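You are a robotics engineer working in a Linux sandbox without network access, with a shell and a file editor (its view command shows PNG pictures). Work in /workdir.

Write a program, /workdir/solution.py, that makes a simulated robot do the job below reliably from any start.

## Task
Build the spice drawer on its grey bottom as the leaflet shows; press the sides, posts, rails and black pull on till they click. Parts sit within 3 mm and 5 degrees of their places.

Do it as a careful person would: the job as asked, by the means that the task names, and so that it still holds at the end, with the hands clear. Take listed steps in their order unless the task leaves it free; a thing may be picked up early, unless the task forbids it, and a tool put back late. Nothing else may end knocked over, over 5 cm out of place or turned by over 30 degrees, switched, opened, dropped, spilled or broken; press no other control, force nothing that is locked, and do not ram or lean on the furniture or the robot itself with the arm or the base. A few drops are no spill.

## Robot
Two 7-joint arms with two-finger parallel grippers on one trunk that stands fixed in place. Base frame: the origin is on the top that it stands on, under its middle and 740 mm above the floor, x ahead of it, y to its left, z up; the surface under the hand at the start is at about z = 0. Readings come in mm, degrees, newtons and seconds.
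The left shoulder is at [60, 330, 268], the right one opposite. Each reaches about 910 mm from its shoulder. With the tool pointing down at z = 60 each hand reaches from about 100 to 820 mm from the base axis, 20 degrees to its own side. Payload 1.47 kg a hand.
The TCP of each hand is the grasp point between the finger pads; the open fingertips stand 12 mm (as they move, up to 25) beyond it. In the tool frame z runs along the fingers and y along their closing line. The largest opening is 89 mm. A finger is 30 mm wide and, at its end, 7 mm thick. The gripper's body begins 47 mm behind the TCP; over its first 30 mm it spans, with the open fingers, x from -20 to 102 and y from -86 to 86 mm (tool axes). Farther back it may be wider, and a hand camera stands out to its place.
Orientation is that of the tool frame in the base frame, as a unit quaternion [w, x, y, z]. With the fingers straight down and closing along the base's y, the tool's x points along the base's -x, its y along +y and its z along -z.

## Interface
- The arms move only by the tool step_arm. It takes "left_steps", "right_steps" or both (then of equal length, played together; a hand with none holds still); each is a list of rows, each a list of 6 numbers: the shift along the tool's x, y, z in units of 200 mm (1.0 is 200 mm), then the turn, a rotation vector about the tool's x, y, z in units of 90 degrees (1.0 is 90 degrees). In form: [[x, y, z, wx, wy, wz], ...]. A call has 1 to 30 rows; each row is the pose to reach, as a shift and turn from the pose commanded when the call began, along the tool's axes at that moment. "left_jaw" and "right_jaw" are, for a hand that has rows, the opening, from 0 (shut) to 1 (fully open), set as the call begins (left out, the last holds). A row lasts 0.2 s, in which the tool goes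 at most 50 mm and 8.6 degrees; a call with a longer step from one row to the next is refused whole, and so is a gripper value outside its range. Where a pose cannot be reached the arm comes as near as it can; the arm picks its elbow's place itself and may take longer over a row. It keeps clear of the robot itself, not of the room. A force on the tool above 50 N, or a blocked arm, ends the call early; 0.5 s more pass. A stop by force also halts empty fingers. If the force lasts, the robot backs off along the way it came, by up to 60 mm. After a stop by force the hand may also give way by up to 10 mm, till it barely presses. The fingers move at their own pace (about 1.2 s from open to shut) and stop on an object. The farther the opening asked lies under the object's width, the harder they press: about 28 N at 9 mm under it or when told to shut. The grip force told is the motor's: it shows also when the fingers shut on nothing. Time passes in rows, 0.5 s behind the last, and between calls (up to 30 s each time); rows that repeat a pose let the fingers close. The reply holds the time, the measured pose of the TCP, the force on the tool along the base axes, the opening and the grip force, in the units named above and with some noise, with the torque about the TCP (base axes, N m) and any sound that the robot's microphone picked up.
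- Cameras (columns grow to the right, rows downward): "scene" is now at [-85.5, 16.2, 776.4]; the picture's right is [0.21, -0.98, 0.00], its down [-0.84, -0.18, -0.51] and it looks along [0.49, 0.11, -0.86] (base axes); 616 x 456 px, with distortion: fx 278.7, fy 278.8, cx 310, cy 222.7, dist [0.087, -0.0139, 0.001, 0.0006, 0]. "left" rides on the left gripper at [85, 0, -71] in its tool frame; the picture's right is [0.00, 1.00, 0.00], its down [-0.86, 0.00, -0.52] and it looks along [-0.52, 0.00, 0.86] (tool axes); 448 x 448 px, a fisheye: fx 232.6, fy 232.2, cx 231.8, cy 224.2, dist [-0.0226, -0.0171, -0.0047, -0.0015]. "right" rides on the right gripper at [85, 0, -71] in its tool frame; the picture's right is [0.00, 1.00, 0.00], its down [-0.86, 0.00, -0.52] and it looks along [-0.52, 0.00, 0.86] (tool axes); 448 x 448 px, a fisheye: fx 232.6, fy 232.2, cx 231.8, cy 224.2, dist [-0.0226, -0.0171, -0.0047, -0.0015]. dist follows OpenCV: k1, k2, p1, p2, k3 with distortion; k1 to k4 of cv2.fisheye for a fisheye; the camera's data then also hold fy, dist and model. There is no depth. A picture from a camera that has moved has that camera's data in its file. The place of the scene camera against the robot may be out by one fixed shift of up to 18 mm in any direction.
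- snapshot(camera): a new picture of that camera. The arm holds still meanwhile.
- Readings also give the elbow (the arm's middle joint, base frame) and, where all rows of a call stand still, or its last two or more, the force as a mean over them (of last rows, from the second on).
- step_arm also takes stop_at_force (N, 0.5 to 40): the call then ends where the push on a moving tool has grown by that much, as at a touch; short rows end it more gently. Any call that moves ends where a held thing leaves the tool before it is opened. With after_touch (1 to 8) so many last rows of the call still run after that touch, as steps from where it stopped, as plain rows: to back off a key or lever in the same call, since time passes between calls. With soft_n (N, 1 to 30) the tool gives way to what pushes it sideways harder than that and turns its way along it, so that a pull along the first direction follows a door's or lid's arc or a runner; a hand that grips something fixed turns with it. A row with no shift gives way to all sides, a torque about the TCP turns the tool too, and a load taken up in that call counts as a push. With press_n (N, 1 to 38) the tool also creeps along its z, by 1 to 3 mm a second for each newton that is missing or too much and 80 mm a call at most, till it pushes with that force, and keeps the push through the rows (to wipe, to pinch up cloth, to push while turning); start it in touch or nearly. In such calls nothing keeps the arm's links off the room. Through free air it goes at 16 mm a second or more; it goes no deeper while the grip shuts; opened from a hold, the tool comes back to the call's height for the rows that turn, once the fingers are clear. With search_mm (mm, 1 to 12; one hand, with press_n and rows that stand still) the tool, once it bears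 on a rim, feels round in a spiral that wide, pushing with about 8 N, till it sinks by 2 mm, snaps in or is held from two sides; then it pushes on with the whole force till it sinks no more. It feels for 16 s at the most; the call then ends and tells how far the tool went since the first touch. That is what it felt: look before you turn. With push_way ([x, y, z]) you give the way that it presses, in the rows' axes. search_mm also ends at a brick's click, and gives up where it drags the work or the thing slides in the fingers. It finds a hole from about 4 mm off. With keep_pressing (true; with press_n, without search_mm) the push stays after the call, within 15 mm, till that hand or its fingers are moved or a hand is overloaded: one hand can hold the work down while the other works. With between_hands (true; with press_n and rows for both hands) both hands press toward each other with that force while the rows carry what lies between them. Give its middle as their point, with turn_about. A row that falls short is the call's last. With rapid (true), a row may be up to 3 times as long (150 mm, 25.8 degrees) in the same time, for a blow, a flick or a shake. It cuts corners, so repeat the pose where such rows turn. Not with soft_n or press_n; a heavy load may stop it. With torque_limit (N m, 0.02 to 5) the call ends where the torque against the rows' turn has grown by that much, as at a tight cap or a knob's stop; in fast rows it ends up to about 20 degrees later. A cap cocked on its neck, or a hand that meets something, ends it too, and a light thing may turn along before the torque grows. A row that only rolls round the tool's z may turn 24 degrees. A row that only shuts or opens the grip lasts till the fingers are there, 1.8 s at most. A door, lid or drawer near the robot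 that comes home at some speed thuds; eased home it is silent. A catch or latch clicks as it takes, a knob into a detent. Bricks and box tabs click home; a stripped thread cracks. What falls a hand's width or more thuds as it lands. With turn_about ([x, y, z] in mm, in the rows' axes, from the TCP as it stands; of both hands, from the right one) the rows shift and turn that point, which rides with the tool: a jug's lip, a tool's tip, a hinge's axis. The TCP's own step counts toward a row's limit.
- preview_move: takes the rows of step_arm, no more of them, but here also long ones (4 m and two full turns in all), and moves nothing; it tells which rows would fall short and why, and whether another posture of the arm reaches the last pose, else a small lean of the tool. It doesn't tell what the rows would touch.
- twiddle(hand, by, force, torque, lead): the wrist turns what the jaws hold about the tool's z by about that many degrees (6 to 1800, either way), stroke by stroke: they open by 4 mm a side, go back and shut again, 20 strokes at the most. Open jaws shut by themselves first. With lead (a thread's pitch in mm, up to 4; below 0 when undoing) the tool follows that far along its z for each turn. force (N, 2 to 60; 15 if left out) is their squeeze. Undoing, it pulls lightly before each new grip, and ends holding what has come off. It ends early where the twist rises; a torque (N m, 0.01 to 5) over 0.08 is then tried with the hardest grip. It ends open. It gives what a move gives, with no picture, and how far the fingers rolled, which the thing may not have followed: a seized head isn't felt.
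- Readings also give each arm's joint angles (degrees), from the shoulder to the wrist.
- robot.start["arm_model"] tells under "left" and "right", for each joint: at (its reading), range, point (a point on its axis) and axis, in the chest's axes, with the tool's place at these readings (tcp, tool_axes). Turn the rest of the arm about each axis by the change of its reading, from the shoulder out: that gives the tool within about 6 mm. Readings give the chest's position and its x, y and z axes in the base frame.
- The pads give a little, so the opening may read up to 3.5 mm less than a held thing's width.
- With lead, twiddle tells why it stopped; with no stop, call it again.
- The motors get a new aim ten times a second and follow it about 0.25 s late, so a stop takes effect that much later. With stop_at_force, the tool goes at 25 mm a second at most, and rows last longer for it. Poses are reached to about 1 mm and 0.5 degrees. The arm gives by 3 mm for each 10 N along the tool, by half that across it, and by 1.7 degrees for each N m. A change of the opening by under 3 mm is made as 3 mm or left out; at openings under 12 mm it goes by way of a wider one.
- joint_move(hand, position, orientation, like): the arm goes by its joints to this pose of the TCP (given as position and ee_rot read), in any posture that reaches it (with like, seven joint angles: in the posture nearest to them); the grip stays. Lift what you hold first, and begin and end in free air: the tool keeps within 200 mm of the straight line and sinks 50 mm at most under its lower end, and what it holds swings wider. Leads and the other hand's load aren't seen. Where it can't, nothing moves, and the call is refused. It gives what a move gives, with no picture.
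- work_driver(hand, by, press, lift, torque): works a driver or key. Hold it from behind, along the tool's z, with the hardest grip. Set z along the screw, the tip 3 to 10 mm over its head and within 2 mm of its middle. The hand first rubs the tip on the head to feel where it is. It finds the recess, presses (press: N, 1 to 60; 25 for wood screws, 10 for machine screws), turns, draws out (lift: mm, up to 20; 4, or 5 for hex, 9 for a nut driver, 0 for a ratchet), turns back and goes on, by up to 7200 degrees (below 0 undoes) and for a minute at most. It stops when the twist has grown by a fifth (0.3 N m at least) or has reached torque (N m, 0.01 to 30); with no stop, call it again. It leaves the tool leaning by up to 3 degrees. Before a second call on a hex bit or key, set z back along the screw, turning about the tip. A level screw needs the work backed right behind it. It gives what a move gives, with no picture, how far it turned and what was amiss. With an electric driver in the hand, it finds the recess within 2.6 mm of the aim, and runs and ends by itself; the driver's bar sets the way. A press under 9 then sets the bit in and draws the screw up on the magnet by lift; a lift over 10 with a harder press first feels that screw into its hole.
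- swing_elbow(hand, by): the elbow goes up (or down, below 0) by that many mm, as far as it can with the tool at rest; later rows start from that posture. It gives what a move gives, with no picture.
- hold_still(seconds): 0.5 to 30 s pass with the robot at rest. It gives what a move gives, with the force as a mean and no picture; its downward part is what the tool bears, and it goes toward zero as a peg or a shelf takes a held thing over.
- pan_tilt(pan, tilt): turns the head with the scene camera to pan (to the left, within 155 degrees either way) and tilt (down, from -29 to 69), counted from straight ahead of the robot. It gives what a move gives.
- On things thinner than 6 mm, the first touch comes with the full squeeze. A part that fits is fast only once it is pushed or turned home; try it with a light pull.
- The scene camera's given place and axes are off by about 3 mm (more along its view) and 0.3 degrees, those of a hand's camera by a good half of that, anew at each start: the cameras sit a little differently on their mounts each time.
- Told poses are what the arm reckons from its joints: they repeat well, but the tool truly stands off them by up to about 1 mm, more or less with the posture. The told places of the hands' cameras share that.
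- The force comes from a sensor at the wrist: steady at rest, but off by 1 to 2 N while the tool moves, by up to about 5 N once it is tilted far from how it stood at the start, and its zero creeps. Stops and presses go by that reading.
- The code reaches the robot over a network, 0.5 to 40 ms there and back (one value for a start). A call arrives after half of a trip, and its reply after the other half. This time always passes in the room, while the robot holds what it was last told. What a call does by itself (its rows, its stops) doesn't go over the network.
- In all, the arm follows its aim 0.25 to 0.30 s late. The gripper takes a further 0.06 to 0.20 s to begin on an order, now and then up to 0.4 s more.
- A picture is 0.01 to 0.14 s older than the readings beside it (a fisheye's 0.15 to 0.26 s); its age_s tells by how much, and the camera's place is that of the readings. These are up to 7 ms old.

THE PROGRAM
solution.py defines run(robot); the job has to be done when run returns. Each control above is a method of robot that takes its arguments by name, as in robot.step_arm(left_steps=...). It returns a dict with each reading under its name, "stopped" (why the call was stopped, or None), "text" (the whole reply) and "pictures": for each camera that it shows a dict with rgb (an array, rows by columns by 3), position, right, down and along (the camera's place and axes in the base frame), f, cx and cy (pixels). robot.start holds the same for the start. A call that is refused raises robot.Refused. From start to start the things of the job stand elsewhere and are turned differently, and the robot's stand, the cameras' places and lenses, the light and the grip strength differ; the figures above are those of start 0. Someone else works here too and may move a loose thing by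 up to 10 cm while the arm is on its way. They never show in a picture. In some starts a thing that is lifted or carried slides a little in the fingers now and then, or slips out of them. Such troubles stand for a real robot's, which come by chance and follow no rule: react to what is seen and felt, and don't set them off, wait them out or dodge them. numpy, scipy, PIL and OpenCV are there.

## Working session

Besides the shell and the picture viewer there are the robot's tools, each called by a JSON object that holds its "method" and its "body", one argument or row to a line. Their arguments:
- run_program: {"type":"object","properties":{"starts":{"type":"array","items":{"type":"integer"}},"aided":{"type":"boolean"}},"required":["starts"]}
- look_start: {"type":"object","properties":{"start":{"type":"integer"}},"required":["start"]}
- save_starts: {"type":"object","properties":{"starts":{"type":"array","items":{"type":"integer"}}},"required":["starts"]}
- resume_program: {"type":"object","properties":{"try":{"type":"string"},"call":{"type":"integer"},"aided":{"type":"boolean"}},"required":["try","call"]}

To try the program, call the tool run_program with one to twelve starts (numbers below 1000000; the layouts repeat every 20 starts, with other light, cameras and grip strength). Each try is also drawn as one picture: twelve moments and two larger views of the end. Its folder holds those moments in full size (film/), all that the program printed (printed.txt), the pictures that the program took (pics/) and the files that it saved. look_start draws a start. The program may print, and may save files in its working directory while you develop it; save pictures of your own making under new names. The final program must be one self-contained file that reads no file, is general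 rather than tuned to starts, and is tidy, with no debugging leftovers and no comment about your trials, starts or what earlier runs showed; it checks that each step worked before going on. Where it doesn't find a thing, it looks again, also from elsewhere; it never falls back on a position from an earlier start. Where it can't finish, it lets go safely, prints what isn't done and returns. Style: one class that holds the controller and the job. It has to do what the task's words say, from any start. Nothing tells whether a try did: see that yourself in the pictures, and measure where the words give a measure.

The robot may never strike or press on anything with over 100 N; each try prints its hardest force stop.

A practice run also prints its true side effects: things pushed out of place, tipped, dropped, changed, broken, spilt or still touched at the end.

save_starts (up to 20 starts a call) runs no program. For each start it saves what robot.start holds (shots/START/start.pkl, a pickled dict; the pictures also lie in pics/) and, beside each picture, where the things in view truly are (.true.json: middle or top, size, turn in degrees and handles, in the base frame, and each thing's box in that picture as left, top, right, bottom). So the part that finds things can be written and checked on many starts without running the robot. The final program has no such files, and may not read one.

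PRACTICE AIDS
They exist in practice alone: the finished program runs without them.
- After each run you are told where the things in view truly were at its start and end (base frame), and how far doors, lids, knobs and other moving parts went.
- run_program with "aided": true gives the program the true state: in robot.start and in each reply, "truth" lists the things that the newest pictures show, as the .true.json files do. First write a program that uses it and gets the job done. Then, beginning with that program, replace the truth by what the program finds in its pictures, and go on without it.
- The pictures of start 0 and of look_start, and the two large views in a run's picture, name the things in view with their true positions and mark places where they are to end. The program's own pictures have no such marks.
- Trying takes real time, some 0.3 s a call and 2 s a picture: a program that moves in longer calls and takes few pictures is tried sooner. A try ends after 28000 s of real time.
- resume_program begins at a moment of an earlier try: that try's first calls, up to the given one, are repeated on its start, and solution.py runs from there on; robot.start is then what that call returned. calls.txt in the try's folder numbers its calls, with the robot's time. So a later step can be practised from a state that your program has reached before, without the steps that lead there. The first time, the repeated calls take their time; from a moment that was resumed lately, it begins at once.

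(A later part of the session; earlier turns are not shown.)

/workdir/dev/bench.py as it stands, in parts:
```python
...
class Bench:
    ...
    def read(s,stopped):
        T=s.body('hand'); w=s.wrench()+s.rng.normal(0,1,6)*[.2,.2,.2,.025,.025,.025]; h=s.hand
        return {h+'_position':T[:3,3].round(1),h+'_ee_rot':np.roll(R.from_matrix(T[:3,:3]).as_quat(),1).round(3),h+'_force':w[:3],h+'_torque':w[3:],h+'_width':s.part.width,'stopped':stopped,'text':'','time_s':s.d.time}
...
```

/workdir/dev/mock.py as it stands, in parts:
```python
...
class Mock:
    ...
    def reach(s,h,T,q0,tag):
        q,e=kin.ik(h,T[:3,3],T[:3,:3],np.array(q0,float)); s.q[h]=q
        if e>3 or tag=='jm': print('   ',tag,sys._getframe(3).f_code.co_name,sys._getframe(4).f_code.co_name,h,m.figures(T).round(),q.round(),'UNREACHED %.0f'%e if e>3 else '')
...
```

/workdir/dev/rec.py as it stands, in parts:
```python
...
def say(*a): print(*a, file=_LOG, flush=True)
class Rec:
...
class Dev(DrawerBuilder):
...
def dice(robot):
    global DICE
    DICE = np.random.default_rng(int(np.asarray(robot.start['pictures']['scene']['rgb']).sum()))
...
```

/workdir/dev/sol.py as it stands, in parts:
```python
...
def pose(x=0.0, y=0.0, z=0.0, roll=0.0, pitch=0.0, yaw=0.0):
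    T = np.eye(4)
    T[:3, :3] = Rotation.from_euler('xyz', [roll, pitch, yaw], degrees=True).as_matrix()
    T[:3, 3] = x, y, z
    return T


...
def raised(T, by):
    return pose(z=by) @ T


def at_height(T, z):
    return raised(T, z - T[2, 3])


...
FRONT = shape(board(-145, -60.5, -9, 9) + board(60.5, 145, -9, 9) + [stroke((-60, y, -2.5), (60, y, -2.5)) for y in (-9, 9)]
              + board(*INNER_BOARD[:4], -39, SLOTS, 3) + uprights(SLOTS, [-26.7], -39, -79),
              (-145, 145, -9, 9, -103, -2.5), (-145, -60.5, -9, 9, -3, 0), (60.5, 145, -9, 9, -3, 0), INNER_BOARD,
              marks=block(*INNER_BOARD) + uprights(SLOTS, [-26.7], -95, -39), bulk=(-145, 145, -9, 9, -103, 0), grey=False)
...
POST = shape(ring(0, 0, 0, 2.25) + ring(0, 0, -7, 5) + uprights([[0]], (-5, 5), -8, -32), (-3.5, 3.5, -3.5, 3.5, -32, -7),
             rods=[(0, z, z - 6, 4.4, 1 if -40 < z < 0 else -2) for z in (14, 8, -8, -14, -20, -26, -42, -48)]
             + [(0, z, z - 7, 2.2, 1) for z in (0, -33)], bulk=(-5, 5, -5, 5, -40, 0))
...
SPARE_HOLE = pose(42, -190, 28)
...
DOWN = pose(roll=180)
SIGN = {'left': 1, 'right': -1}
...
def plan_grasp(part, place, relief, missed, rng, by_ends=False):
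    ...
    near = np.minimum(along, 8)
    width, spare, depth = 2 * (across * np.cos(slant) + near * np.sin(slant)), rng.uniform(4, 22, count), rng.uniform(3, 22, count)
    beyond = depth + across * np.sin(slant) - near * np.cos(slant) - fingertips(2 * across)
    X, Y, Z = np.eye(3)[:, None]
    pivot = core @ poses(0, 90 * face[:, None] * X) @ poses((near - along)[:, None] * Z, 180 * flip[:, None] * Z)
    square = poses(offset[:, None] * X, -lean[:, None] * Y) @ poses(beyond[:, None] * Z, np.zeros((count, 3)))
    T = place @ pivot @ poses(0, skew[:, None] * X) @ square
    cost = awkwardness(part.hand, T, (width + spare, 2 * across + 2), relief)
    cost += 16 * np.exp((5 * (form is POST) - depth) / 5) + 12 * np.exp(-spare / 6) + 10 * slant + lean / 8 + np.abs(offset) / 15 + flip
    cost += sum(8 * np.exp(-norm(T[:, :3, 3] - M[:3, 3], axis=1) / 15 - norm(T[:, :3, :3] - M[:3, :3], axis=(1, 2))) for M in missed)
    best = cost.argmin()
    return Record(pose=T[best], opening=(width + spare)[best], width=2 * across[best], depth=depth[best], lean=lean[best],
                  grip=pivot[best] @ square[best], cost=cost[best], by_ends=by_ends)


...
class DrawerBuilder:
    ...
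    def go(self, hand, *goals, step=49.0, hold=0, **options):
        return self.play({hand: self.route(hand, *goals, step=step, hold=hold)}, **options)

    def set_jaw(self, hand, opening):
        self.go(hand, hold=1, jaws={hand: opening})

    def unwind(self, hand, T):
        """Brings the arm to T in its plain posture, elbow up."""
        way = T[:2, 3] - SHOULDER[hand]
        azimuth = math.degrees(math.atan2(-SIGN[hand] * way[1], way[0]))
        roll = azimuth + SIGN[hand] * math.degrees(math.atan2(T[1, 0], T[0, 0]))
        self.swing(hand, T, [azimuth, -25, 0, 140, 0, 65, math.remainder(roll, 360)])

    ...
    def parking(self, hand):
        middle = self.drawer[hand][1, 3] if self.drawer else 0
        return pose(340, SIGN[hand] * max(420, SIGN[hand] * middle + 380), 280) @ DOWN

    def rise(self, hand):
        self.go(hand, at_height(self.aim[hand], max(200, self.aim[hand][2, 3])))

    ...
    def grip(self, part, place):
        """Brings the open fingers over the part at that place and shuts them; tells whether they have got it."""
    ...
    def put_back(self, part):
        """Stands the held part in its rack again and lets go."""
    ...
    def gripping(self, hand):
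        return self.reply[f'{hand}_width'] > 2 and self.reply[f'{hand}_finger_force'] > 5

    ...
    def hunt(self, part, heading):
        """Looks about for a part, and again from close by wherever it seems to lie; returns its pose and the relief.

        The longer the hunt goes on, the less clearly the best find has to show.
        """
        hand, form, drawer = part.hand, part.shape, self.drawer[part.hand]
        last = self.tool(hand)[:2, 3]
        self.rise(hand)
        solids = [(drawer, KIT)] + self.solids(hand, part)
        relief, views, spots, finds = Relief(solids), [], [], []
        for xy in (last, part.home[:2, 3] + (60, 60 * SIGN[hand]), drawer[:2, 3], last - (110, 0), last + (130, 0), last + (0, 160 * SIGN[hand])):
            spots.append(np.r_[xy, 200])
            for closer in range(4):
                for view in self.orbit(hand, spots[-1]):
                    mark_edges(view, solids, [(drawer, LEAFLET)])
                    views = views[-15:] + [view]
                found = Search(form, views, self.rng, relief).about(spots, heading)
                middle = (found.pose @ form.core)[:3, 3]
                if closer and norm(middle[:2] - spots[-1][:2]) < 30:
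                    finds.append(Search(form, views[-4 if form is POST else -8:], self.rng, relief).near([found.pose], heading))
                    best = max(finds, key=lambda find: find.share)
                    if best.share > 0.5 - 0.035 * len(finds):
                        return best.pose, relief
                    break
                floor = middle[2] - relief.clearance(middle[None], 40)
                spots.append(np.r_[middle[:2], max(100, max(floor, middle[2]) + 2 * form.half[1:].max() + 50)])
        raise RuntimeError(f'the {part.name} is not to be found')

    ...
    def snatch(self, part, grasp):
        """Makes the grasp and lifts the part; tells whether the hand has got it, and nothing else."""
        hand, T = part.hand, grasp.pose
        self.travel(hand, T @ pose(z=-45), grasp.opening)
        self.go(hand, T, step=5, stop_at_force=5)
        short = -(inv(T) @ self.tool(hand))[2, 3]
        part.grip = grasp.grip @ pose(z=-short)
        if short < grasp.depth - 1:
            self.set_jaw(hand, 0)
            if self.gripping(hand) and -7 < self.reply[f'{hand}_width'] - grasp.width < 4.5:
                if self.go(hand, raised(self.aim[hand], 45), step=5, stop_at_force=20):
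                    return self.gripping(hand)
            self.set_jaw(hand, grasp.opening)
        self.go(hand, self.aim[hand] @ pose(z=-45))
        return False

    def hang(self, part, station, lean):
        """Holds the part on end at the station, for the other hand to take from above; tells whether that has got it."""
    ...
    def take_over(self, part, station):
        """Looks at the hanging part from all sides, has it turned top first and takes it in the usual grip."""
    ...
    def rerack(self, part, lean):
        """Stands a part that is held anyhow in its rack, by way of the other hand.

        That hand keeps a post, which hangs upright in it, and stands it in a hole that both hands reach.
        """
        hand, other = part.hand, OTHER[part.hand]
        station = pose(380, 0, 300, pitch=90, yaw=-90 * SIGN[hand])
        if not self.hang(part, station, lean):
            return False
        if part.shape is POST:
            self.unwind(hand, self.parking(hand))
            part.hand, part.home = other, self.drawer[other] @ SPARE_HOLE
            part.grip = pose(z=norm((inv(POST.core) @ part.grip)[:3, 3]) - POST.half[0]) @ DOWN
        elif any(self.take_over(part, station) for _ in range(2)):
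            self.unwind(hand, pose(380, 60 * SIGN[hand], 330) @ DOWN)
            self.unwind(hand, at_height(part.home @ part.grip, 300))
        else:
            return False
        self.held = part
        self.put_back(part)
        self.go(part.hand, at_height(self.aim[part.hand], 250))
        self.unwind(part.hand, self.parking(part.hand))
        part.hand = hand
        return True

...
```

```bash
cd /workdir; awk '/^front/,/R retrieve/' runs/034_start55/dev.txt | cut -c1-140 | head -130
```

```text
front 143.3 #125
   fit locate [-1.43 -0.78  0.12  0.    0.    0.05] 0.87 121
   TRUE oak drawer front [  8.   -8.7 -55.1] tilt 3
   fit see_drawer [ 1.41  0.15 -0.92  0.    0.02  0.12] 0.84 133
   fit see_drawer [-0.01 -0.08  0.01  0.    0.   -0.04] 0.82 64
     #142 insert err [ 0.61 -0.26 -0.31 -0.02  0.05  0.22] [-0.  -0.   0.2]
     #143 g56 aim -1.1  0.0  0.0  6.0 -1.1 | is -1.4  0.7 -0.0  5.8  0.1 | F -1.2  0.1  0.9 -0.1  1.7
     #144 g56 aim -1.4  0.0  0.8  6.0 -1.1 | is -1.4  0.7 -0.0  5.7 -0.1 | F -1.0  0.1  0.8  0.2  1.6
     #145 g56 aim -1.7  0.0  1.6  6.0 -1.1 | is -1.0  0.1  0.8  5.3 -0.0 | F -0.1  0.8 -0.3 -0.0  0.8
     #146 g56 aim -1.7  0.3  1.6  6.0 -2.2 | is -1.1  0.1  0.7  5.7 -0.3 | F -0.4  0.4  0.4 -0.2  2.0
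     #147 g56 aim -1.8  0.4  0.4  6.0 -1.1 | is -1.3  0.1  0.7  5.2  0.1 | F  0.8  0.8  0.4 -0.1  1.5
     #148 g56 aim -1.6  0.7 -0.6  6.0 -1.1 | is -1.6  0.4 -0.4  6.2 -0.1 | F -1.7  0.4  1.8 -0.3  2.5
     #149 g56 aim -2.0  0.8 -1.4  6.0 -1.1 | is -1.5  0.4 -0.4  6.1 -0.0 | F -2.0  0.3  1.7 -0.2  2.9
     #150 g56 aim -2.5  0.8 -2.2  6.0 -1.1 | is -1.5  0.4 -0.3  5.9  0.1 | F  0.2  0.2  2.2 -0.3  1.6
     #151 g56 aim -2.5  0.8 -1.0  6.0 -2.2 | is -1.4  0.4 -0.4  6.0  0.2 | F -0.7 -0.1  2.0 -0.3  2.2
     #152 g56 aim -2.6  0.8 -1.0  6.0 -1.1 | is -1.7  0.5 -0.3  5.6 -0.1 | F  1.1 -0.0  1.8 -0.3  1.5
     #153 g56 aim -2.4  0.8 -0.1  6.0 -2.2 | is -2.0  0.4 -0.4  6.3 -0.2 | F  0.1  0.3  0.5 -0.1  1.8
     #154 g56 aim -2.3  0.8  0.0  6.0 -1.1 | is -1.9  0.4 -0.4  6.1 -0.0 | F -0.4  0.4  0.5 -0.2  1.9
     #155 g56 aim -2.4  0.9  1.0  6.0 -1.1 | is -1.8  0.4 -0.5  5.8 -0.0 | F -0.4  0.1  0.1 -0.2  0.9
     #156 g56 aim -2.5  0.9  1.0  6.0 -2.2 | is -1.9  0.6 -0.3  5.3 -0.2 | F -1.0  0.6  0.6 -0.1  3.4
     #157 g56 aim -2.8  1.1  2.0  6.0 -1.1 | is -2.8  0.8  1.4  5.5 -0.3 | F -0.4  0.3 -0.0 -0.1  1.2
     #158 g56 aim -2.9  1.2  2.8  6.0 -1.1 | is -2.6  0.7  1.3  5.4  0.1 | F -0.4  0.2 -0.1 -0.2  1.3
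     #159 g56 aim -3.0  1.2  1.6  6.0 -1.1 | is -2.6  0.7  1.3  5.4  0.0 | F -0.4  0.2 -0.0 -0.1  1.3
     #160 g56 aim -3.0  1.2  0.4  6.0 -1.1 | is -3.0  0.3 -0.1  6.5 -0.0 | F -0.3 -0.0  0.6 -0.2  1.6
     #161 g56 aim -3.0  1.2 -0.8  6.0 -1.1 | is -2.7  1.3 -0.1  6.0  0.2 | F -0.4  0.2  1.2  0.1  0.9
     #162 g56 aim -3.1  1.2 -0.2  6.0 -2.2 | is -2.7  0.5 -0.3  5.9  0.1 | F -1.5  0.2  1.5 -0.2  3.2
     #163 g56 aim -3.0  1.2 -2.0  6.0 -1.1 | is -2.1  0.5 -0.9  5.8 -0.2 | F -0.8 -0.1  2.0 -0.1  1.5
     #164 g56 aim -3.2  1.2 -1.0  6.0 -2.2 | is -2.1  0.5 -0.9  4.8 -0.2 | F  1.1 -0.0  1.9 -0.2  0.8
     #165 g56 aim -2.9  1.2  0.0  6.0 -3.3 | is -2.7  0.5 -0.3  6.0 -0.7 | F -0.4  0.3  1.0  0.1  3.7
     #166 g56 aim -3.0  1.2 -3.0  6.0 -1.1 | is -2.3  1.3 -0.8  5.6  0.2 | F -0.1  0.1  3.7  0.2  2.3
     #167 g56 aim -3.0  1.2 -0.9  6.0 -2.2 | is -2.1  1.8 -0.9  5.4  0.3 | F -1.2  0.0  1.1 -0.3  3.6
     #168 g56 aim -3.0  1.2 -1.5  6.0 -1.1 | is -2.3  0.8 -0.6  5.1 -0.2 | F -0.0 -0.1  1.9 -0.2  0.9
     #169 g56 aim -3.0  1.2 -0.5  6.0 -2.2 | is -2.5  0.8 -0.7  5.7 -0.6 | F -0.3  0.2  0.6 -0.1  2.1
     #170 g56 aim -3.0  1.2  0.0  6.0 -1.1 | is -2.2  0.8 -0.7  5.3 -0.0 | F -0.2  0.2  0.4  0.1  2.0
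     #171 g56 aim -3.0  1.2  1.5  6.0 -1.1 | is -2.3  1.5 -0.4  5.3 -0.0 | F  0.4  0.0 -0.5 -0.0  1.3
   felt None grip [ 0.18 -0.   -7.74 -0.   -7.34 -0.  ]
   TRUE oak drawer front [  7.8  -8.3 -55.7] tilt 3
   fit see_drawer [-0.14  0.18 -0.95  0.    0.02 -0.08] 0.83 142
   fit see_drawer [ 0.03 -0.07  0.02 -0.    0.   -0.03] 0.83 60
     #183 insert err [ 0.07 -0.36 -0.18  0.09 -0.2  -0.04] [-0.1  0.2 -0.2]
     #184 g56 aim  1.1  0.0  0.0 -1.1  6.0 | is  0.5 -0.0  0.1 -2.0  5.9 | F  0.1  0.0 -0.1  0.1  0.0
     #185 g56 aim  1.1  0.0  0.0 -3.3  6.0 | is  1.3 -0.1 -0.3 -3.2  6.8 | F -0.0  0.4 -0.1  0.1 -0.1
     #186 g56 aim  1.1  0.1  0.0 -5.5  6.0 | is  1.0  0.2 -0.0 -5.5  6.2 | F -0.2 -0.1 -0.1 -0.1  0.3
     #187 g56 aim -0.1  0.1  0.0 -5.5 -1.1 | is  0.1  0.4 -0.1 -5.8 -0.2 | F -0.2 -0.0  0.5 -0.1  2.2
     #188 g56 aim -0.6  0.1  0.8 -5.5 -1.1 | is  0.3  0.4 -0.1 -5.8  0.1 | F -0.6 -0.1  0.4 -0.4  2.4
     #189 g56 aim -1.2  0.1  1.6 -5.5 -1.1 | is -1.2 -0.1  0.6 -5.4 -0.1 | F  0.2  0.5 -0.4 -0.4  2.0
     #190 g56 aim -1.6  0.3  0.4 -5.5 -1.1 | is -1.5  0.1  0.9 -6.1  0.0 | F  0.2  0.1  0.1 -0.2  0.9
     #191 g56 aim -1.5  0.3  0.4 -5.5 -2.2 | is -1.6  0.0  0.1 -6.0 -0.1 | F -0.7  0.6  0.7 -0.1  3.6
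     #192 g56 aim -2.1  0.5 -0.6 -5.5 -1.1 | is -1.7  0.2  0.3 -6.2 -0.1 | F  0.9  0.5  0.4 -0.1  2.4
     #193 g56 aim -2.3  0.6 -1.4 -5.5 -1.1 | is -2.1 -0.3 -0.8 -6.0 -0.1 | F  0.1  0.5  1.9 -0.1  2.3
     #194 g56 aim -2.8  0.8 -2.2 -5.5 -1.1 | is -2.6  0.3 -0.9 -5.9 -0.3 | F  0.9 -0.3  1.8 -0.4  1.9
     #195 g56 aim -3.0  0.7 -1.0 -5.5 -1.1 | is -2.4  0.3 -0.9 -6.1  0.0 | F  0.8 -0.3  1.8 -0.6  2.1
     #196 g56 aim -3.0  0.7  0.0 -5.5 -1.1 | is -2.4 -0.2 -0.7 -5.8  0.3 | F -0.7  0.0  0.5 -0.6  2.3
     #197 g56 aim -3.0  0.7  1.0 -5.5 -1.1 | is -2.7  0.0  0.5 -6.0 -0.4 | F -0.5  1.0 -0.5  0.0  1.3
     #198 g56 aim -3.0  1.2  2.0 -5.5 -1.1 | is -2.6  0.9  1.4 -6.4 -0.1 | F -0.7  0.2 -0.5 -0.5  1.6
     #199 g56 aim -3.0  1.2  2.8 -5.5 -1.1 | is -2.7  0.2  1.3 -5.7 -0.2 | F -0.1 -0.0 -1.4 -0.3  2.4
     #200 g56 aim -3.0  1.2  1.6 -5.5 -1.1 | is -2.6  0.3  1.4 -5.8  0.0 | F -0.3 -0.0 -1.3 -0.2  2.4
     #201 g56 aim -3.0  1.2  0.4 -5.5 -1.1 | is -2.8  0.1  0.2 -5.6  0.2 | F -0.2  0.0  0.6 -0.3  1.7
     #202 g56 aim -3.0  1.2 -0.8 -5.5 -1.1 | is -2.9  1.2 -0.4 -5.4 -0.3 | F -0.7 -0.1  0.7 -0.3  1.3
     #203 g56 aim -3.0  1.2 -2.0 -5.5 -1.1 | is -2.7  0.5 -0.7 -5.9  0.1 | F -0.4 -0.2  1.7 -0.3  2.2
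     #204 g56 aim -3.0  1.2 -3.0 -5.5 -1.1 | is -2.9  0.1 -1.1 -5.8 -0.3 | F  0.4  0.4  2.3  0.3  1.9
     #205 g56 aim -2.9  1.3 -1.8 -5.5 -2.2 | is -2.8  0.4 -0.8 -6.1 -0.3 | F -1.3 -0.2  1.9 -0.3  3.9
     #206 g56 aim -3.0  1.3 -1.5 -5.5 -1.1 | is -2.6  1.1 -0.8 -5.8  0.2 | F -0.9 -0.0  1.3 -0.5  3.0
     #207 g56 aim -3.0  1.3  0.0 -5.5 -1.1 | is -2.8  0.8 -0.8 -5.1 -0.2 | F -0.6 -0.1  0.4 -0.1  2.5
     #208 g56 aim -3.0  1.3  1.5 -5.5 -1.1 | is -2.6  0.7  1.1 -5.8 -0.3 | F -0.2 -0.2 -0.5 -0.4  1.0
   felt None grip [ 0.32 -0.   -7.93 -0.   -6.79 -0.  ]
   SET DOWN #209
      STOP stopped in row 16 (left hand): the held thing left the tool; the commanded pose is now the measured one
   NOT HOLDING in travel 0.0
     #219 insert err [-0.21  0.04 -0.1  -0.22  0.03 -0.16] [-0.  -0.2 -0.2]
   NOT HOLDING in peck 0.0
FASTEN 2 231.0 #223
   fastened True 2
   straightened [-37. -24.  -1. 131.  -1.  72. -38.]
   fit locate [-0.55  0.67  0.15  0.    0.    0.09] 0.12 121
   fit locate [-0.52 -1.53  0.07  0.    0.    0.22] 0.15 131
  R retrieve front #229
```

```bash
cd /workdir/dev; python - <<'E'
s=open('sol.py').read()
def rep(a,b,n=1):
    global s
    assert s.count(a)==n,(a,s.count(a)); s=s.replace(a,b)
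rep('''        if short < grasp.depth - 1:
            self.set_jaw(hand, 0)
            if self.gripping(hand) and -7 < self.reply[f'{hand}_width'] - grasp.width < 4.5:
                if self.go(hand, raised(self.aim[hand], 45), step=5, stop_at_force=20):
                    return self.gripping(hand)
            self.set_jaw(hand, grasp.opening)
''','''        if short < grasp.depth - 1:
            self.set_jaw(hand, 0)
            if got_it(grasp.slant):
                T = self.aim[hand]
                if self.go(hand, raised(T, 60), step=5, stop_at_force=20) and got_it(grasp.slant / 4):
                    return True
                self.go(hand, T, step=5, stop_at_force=8)
            self.set_jaw(hand, grasp.opening)
''')
rep('''        hand, T = part.hand, grasp.pose
''','''        def got_it(slant):
            return self.gripping(hand) and -7 < self.reply[f'{hand}_width'] - grasp.width < 4 + 25 * slant

        hand, T = part.hand, grasp.pose
''')
rep("depth=depth[best], lean=lean[best],\n                  grip=","depth=depth[best], lean=lean[best],\n                  slant=slant[best], grip=")
rep("+ lean / 8 + np.abs(offset) / 15 + flip","+ lean / 8 + flip\n    cost += np.abs(offset) * (0.05 + form.half.prod() / 4e5)")
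rep('''        That hand keeps a post, which hangs upright in it, and stands it in a hole that both hands reach.
''','''        That hand keeps a post, which hangs upright in it, and stands it in a hole that both hands reach.
        The front needs no second hand if it is held by its top edge, where it would be too heavy to hold out sideways.
''')
a=s.index("        if not self.hang(part, station, lean):"); b=s.index("        self.held = part\n        self.put_back(part)")
s=s[:a]+'''        if part.shape is FRONT and part.grip[2, 2] < -0.9:
            self.rise(hand, 300)
        elif not self.hang(part, station, lean):
            return False
        elif part.shape is POST:
            self.unwind(hand, self.parking(hand))
            part.hand, part.home = other, self.drawer[other] @ SPARE_HOLE
            part.grip = pose(z=norm((inv(POST.core) @ part.grip)[:3, 3]) - POST.half[0]) @ DOWN
        elif any(self.take_over(part, station) for _ in range(2)):
            self.unwind(hand, pose(380, 60 * SIGN[hand], 330) @ DOWN)
        else:
            return False
        self.unwind(part.hand, at_height(part.home @ part.grip, 300))
'''+s[b:]
rep("self.go(part.hand, at_height(self.aim[part.hand], 250))","self.rise(part.hand, 250)")
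rep('''    def rise(self, hand):
        self.go(hand, at_height(self.aim[hand], max(200, self.aim[hand][2, 3])))''','''    def rise(self, hand, height):
        self.go(hand, at_height(self.aim[hand], max(height, self.aim[hand][2, 3])))''')
rep("        self.rise(hand)\n        solids","        self.rise(hand, 200)\n        solids")
rep("            self.rise(hand)\n","            self.rise(hand, 280)\n")
open('sol.py','w').write(s)
E
cat > x7.py <<'E'

def run(robot):
    dice(robot); b = Dev(Rec(robot))
    names = [str(n) for n in DICE.choice([p.name for p in b.parts if p.name != 'front'], 5, replace=False)]
    if DICE.random() < 0.5: names[0] = 'front'
    say('plan', names); DROPS.extend(names)
    b.run()
E
python mock.py 2>&1 | grep -v "^    jm" | cut -c1-170 | tail; cat sol.py rec.py x7.py > ../solution.py; tail -8 ../solution.py
```

```text
False 62
back
  grasp [ 324. -303.   37.  180.    0.  -10.] 2.4918899748160372 56.0 73.25072221071338 21.83895434808966 0.0
False 63
post 1
  grasp [ 373. -225.   40.  153.   -0.   40.] 39.67086588089423 10.0 29.05749034492812 6.3845848015355715 0.0
False 49
pull
  grasp [ 185. -229.   43.  180.   22.  -10.] 12.27995976755003 38.0 54.56475313705171 6.967250041878633 21.703596128953585
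False 111
    return b

def run(robot):
    dice(robot); b = Dev(Rec(robot))
    names = [str(n) for n in DICE.choice([p.name for p in b.parts if p.name != 'front'], 5, replace=False)]
    if DICE.random() < 0.5: names[0] = 'front'
    say('plan', names); DROPS.extend(names)
    b.run()
```

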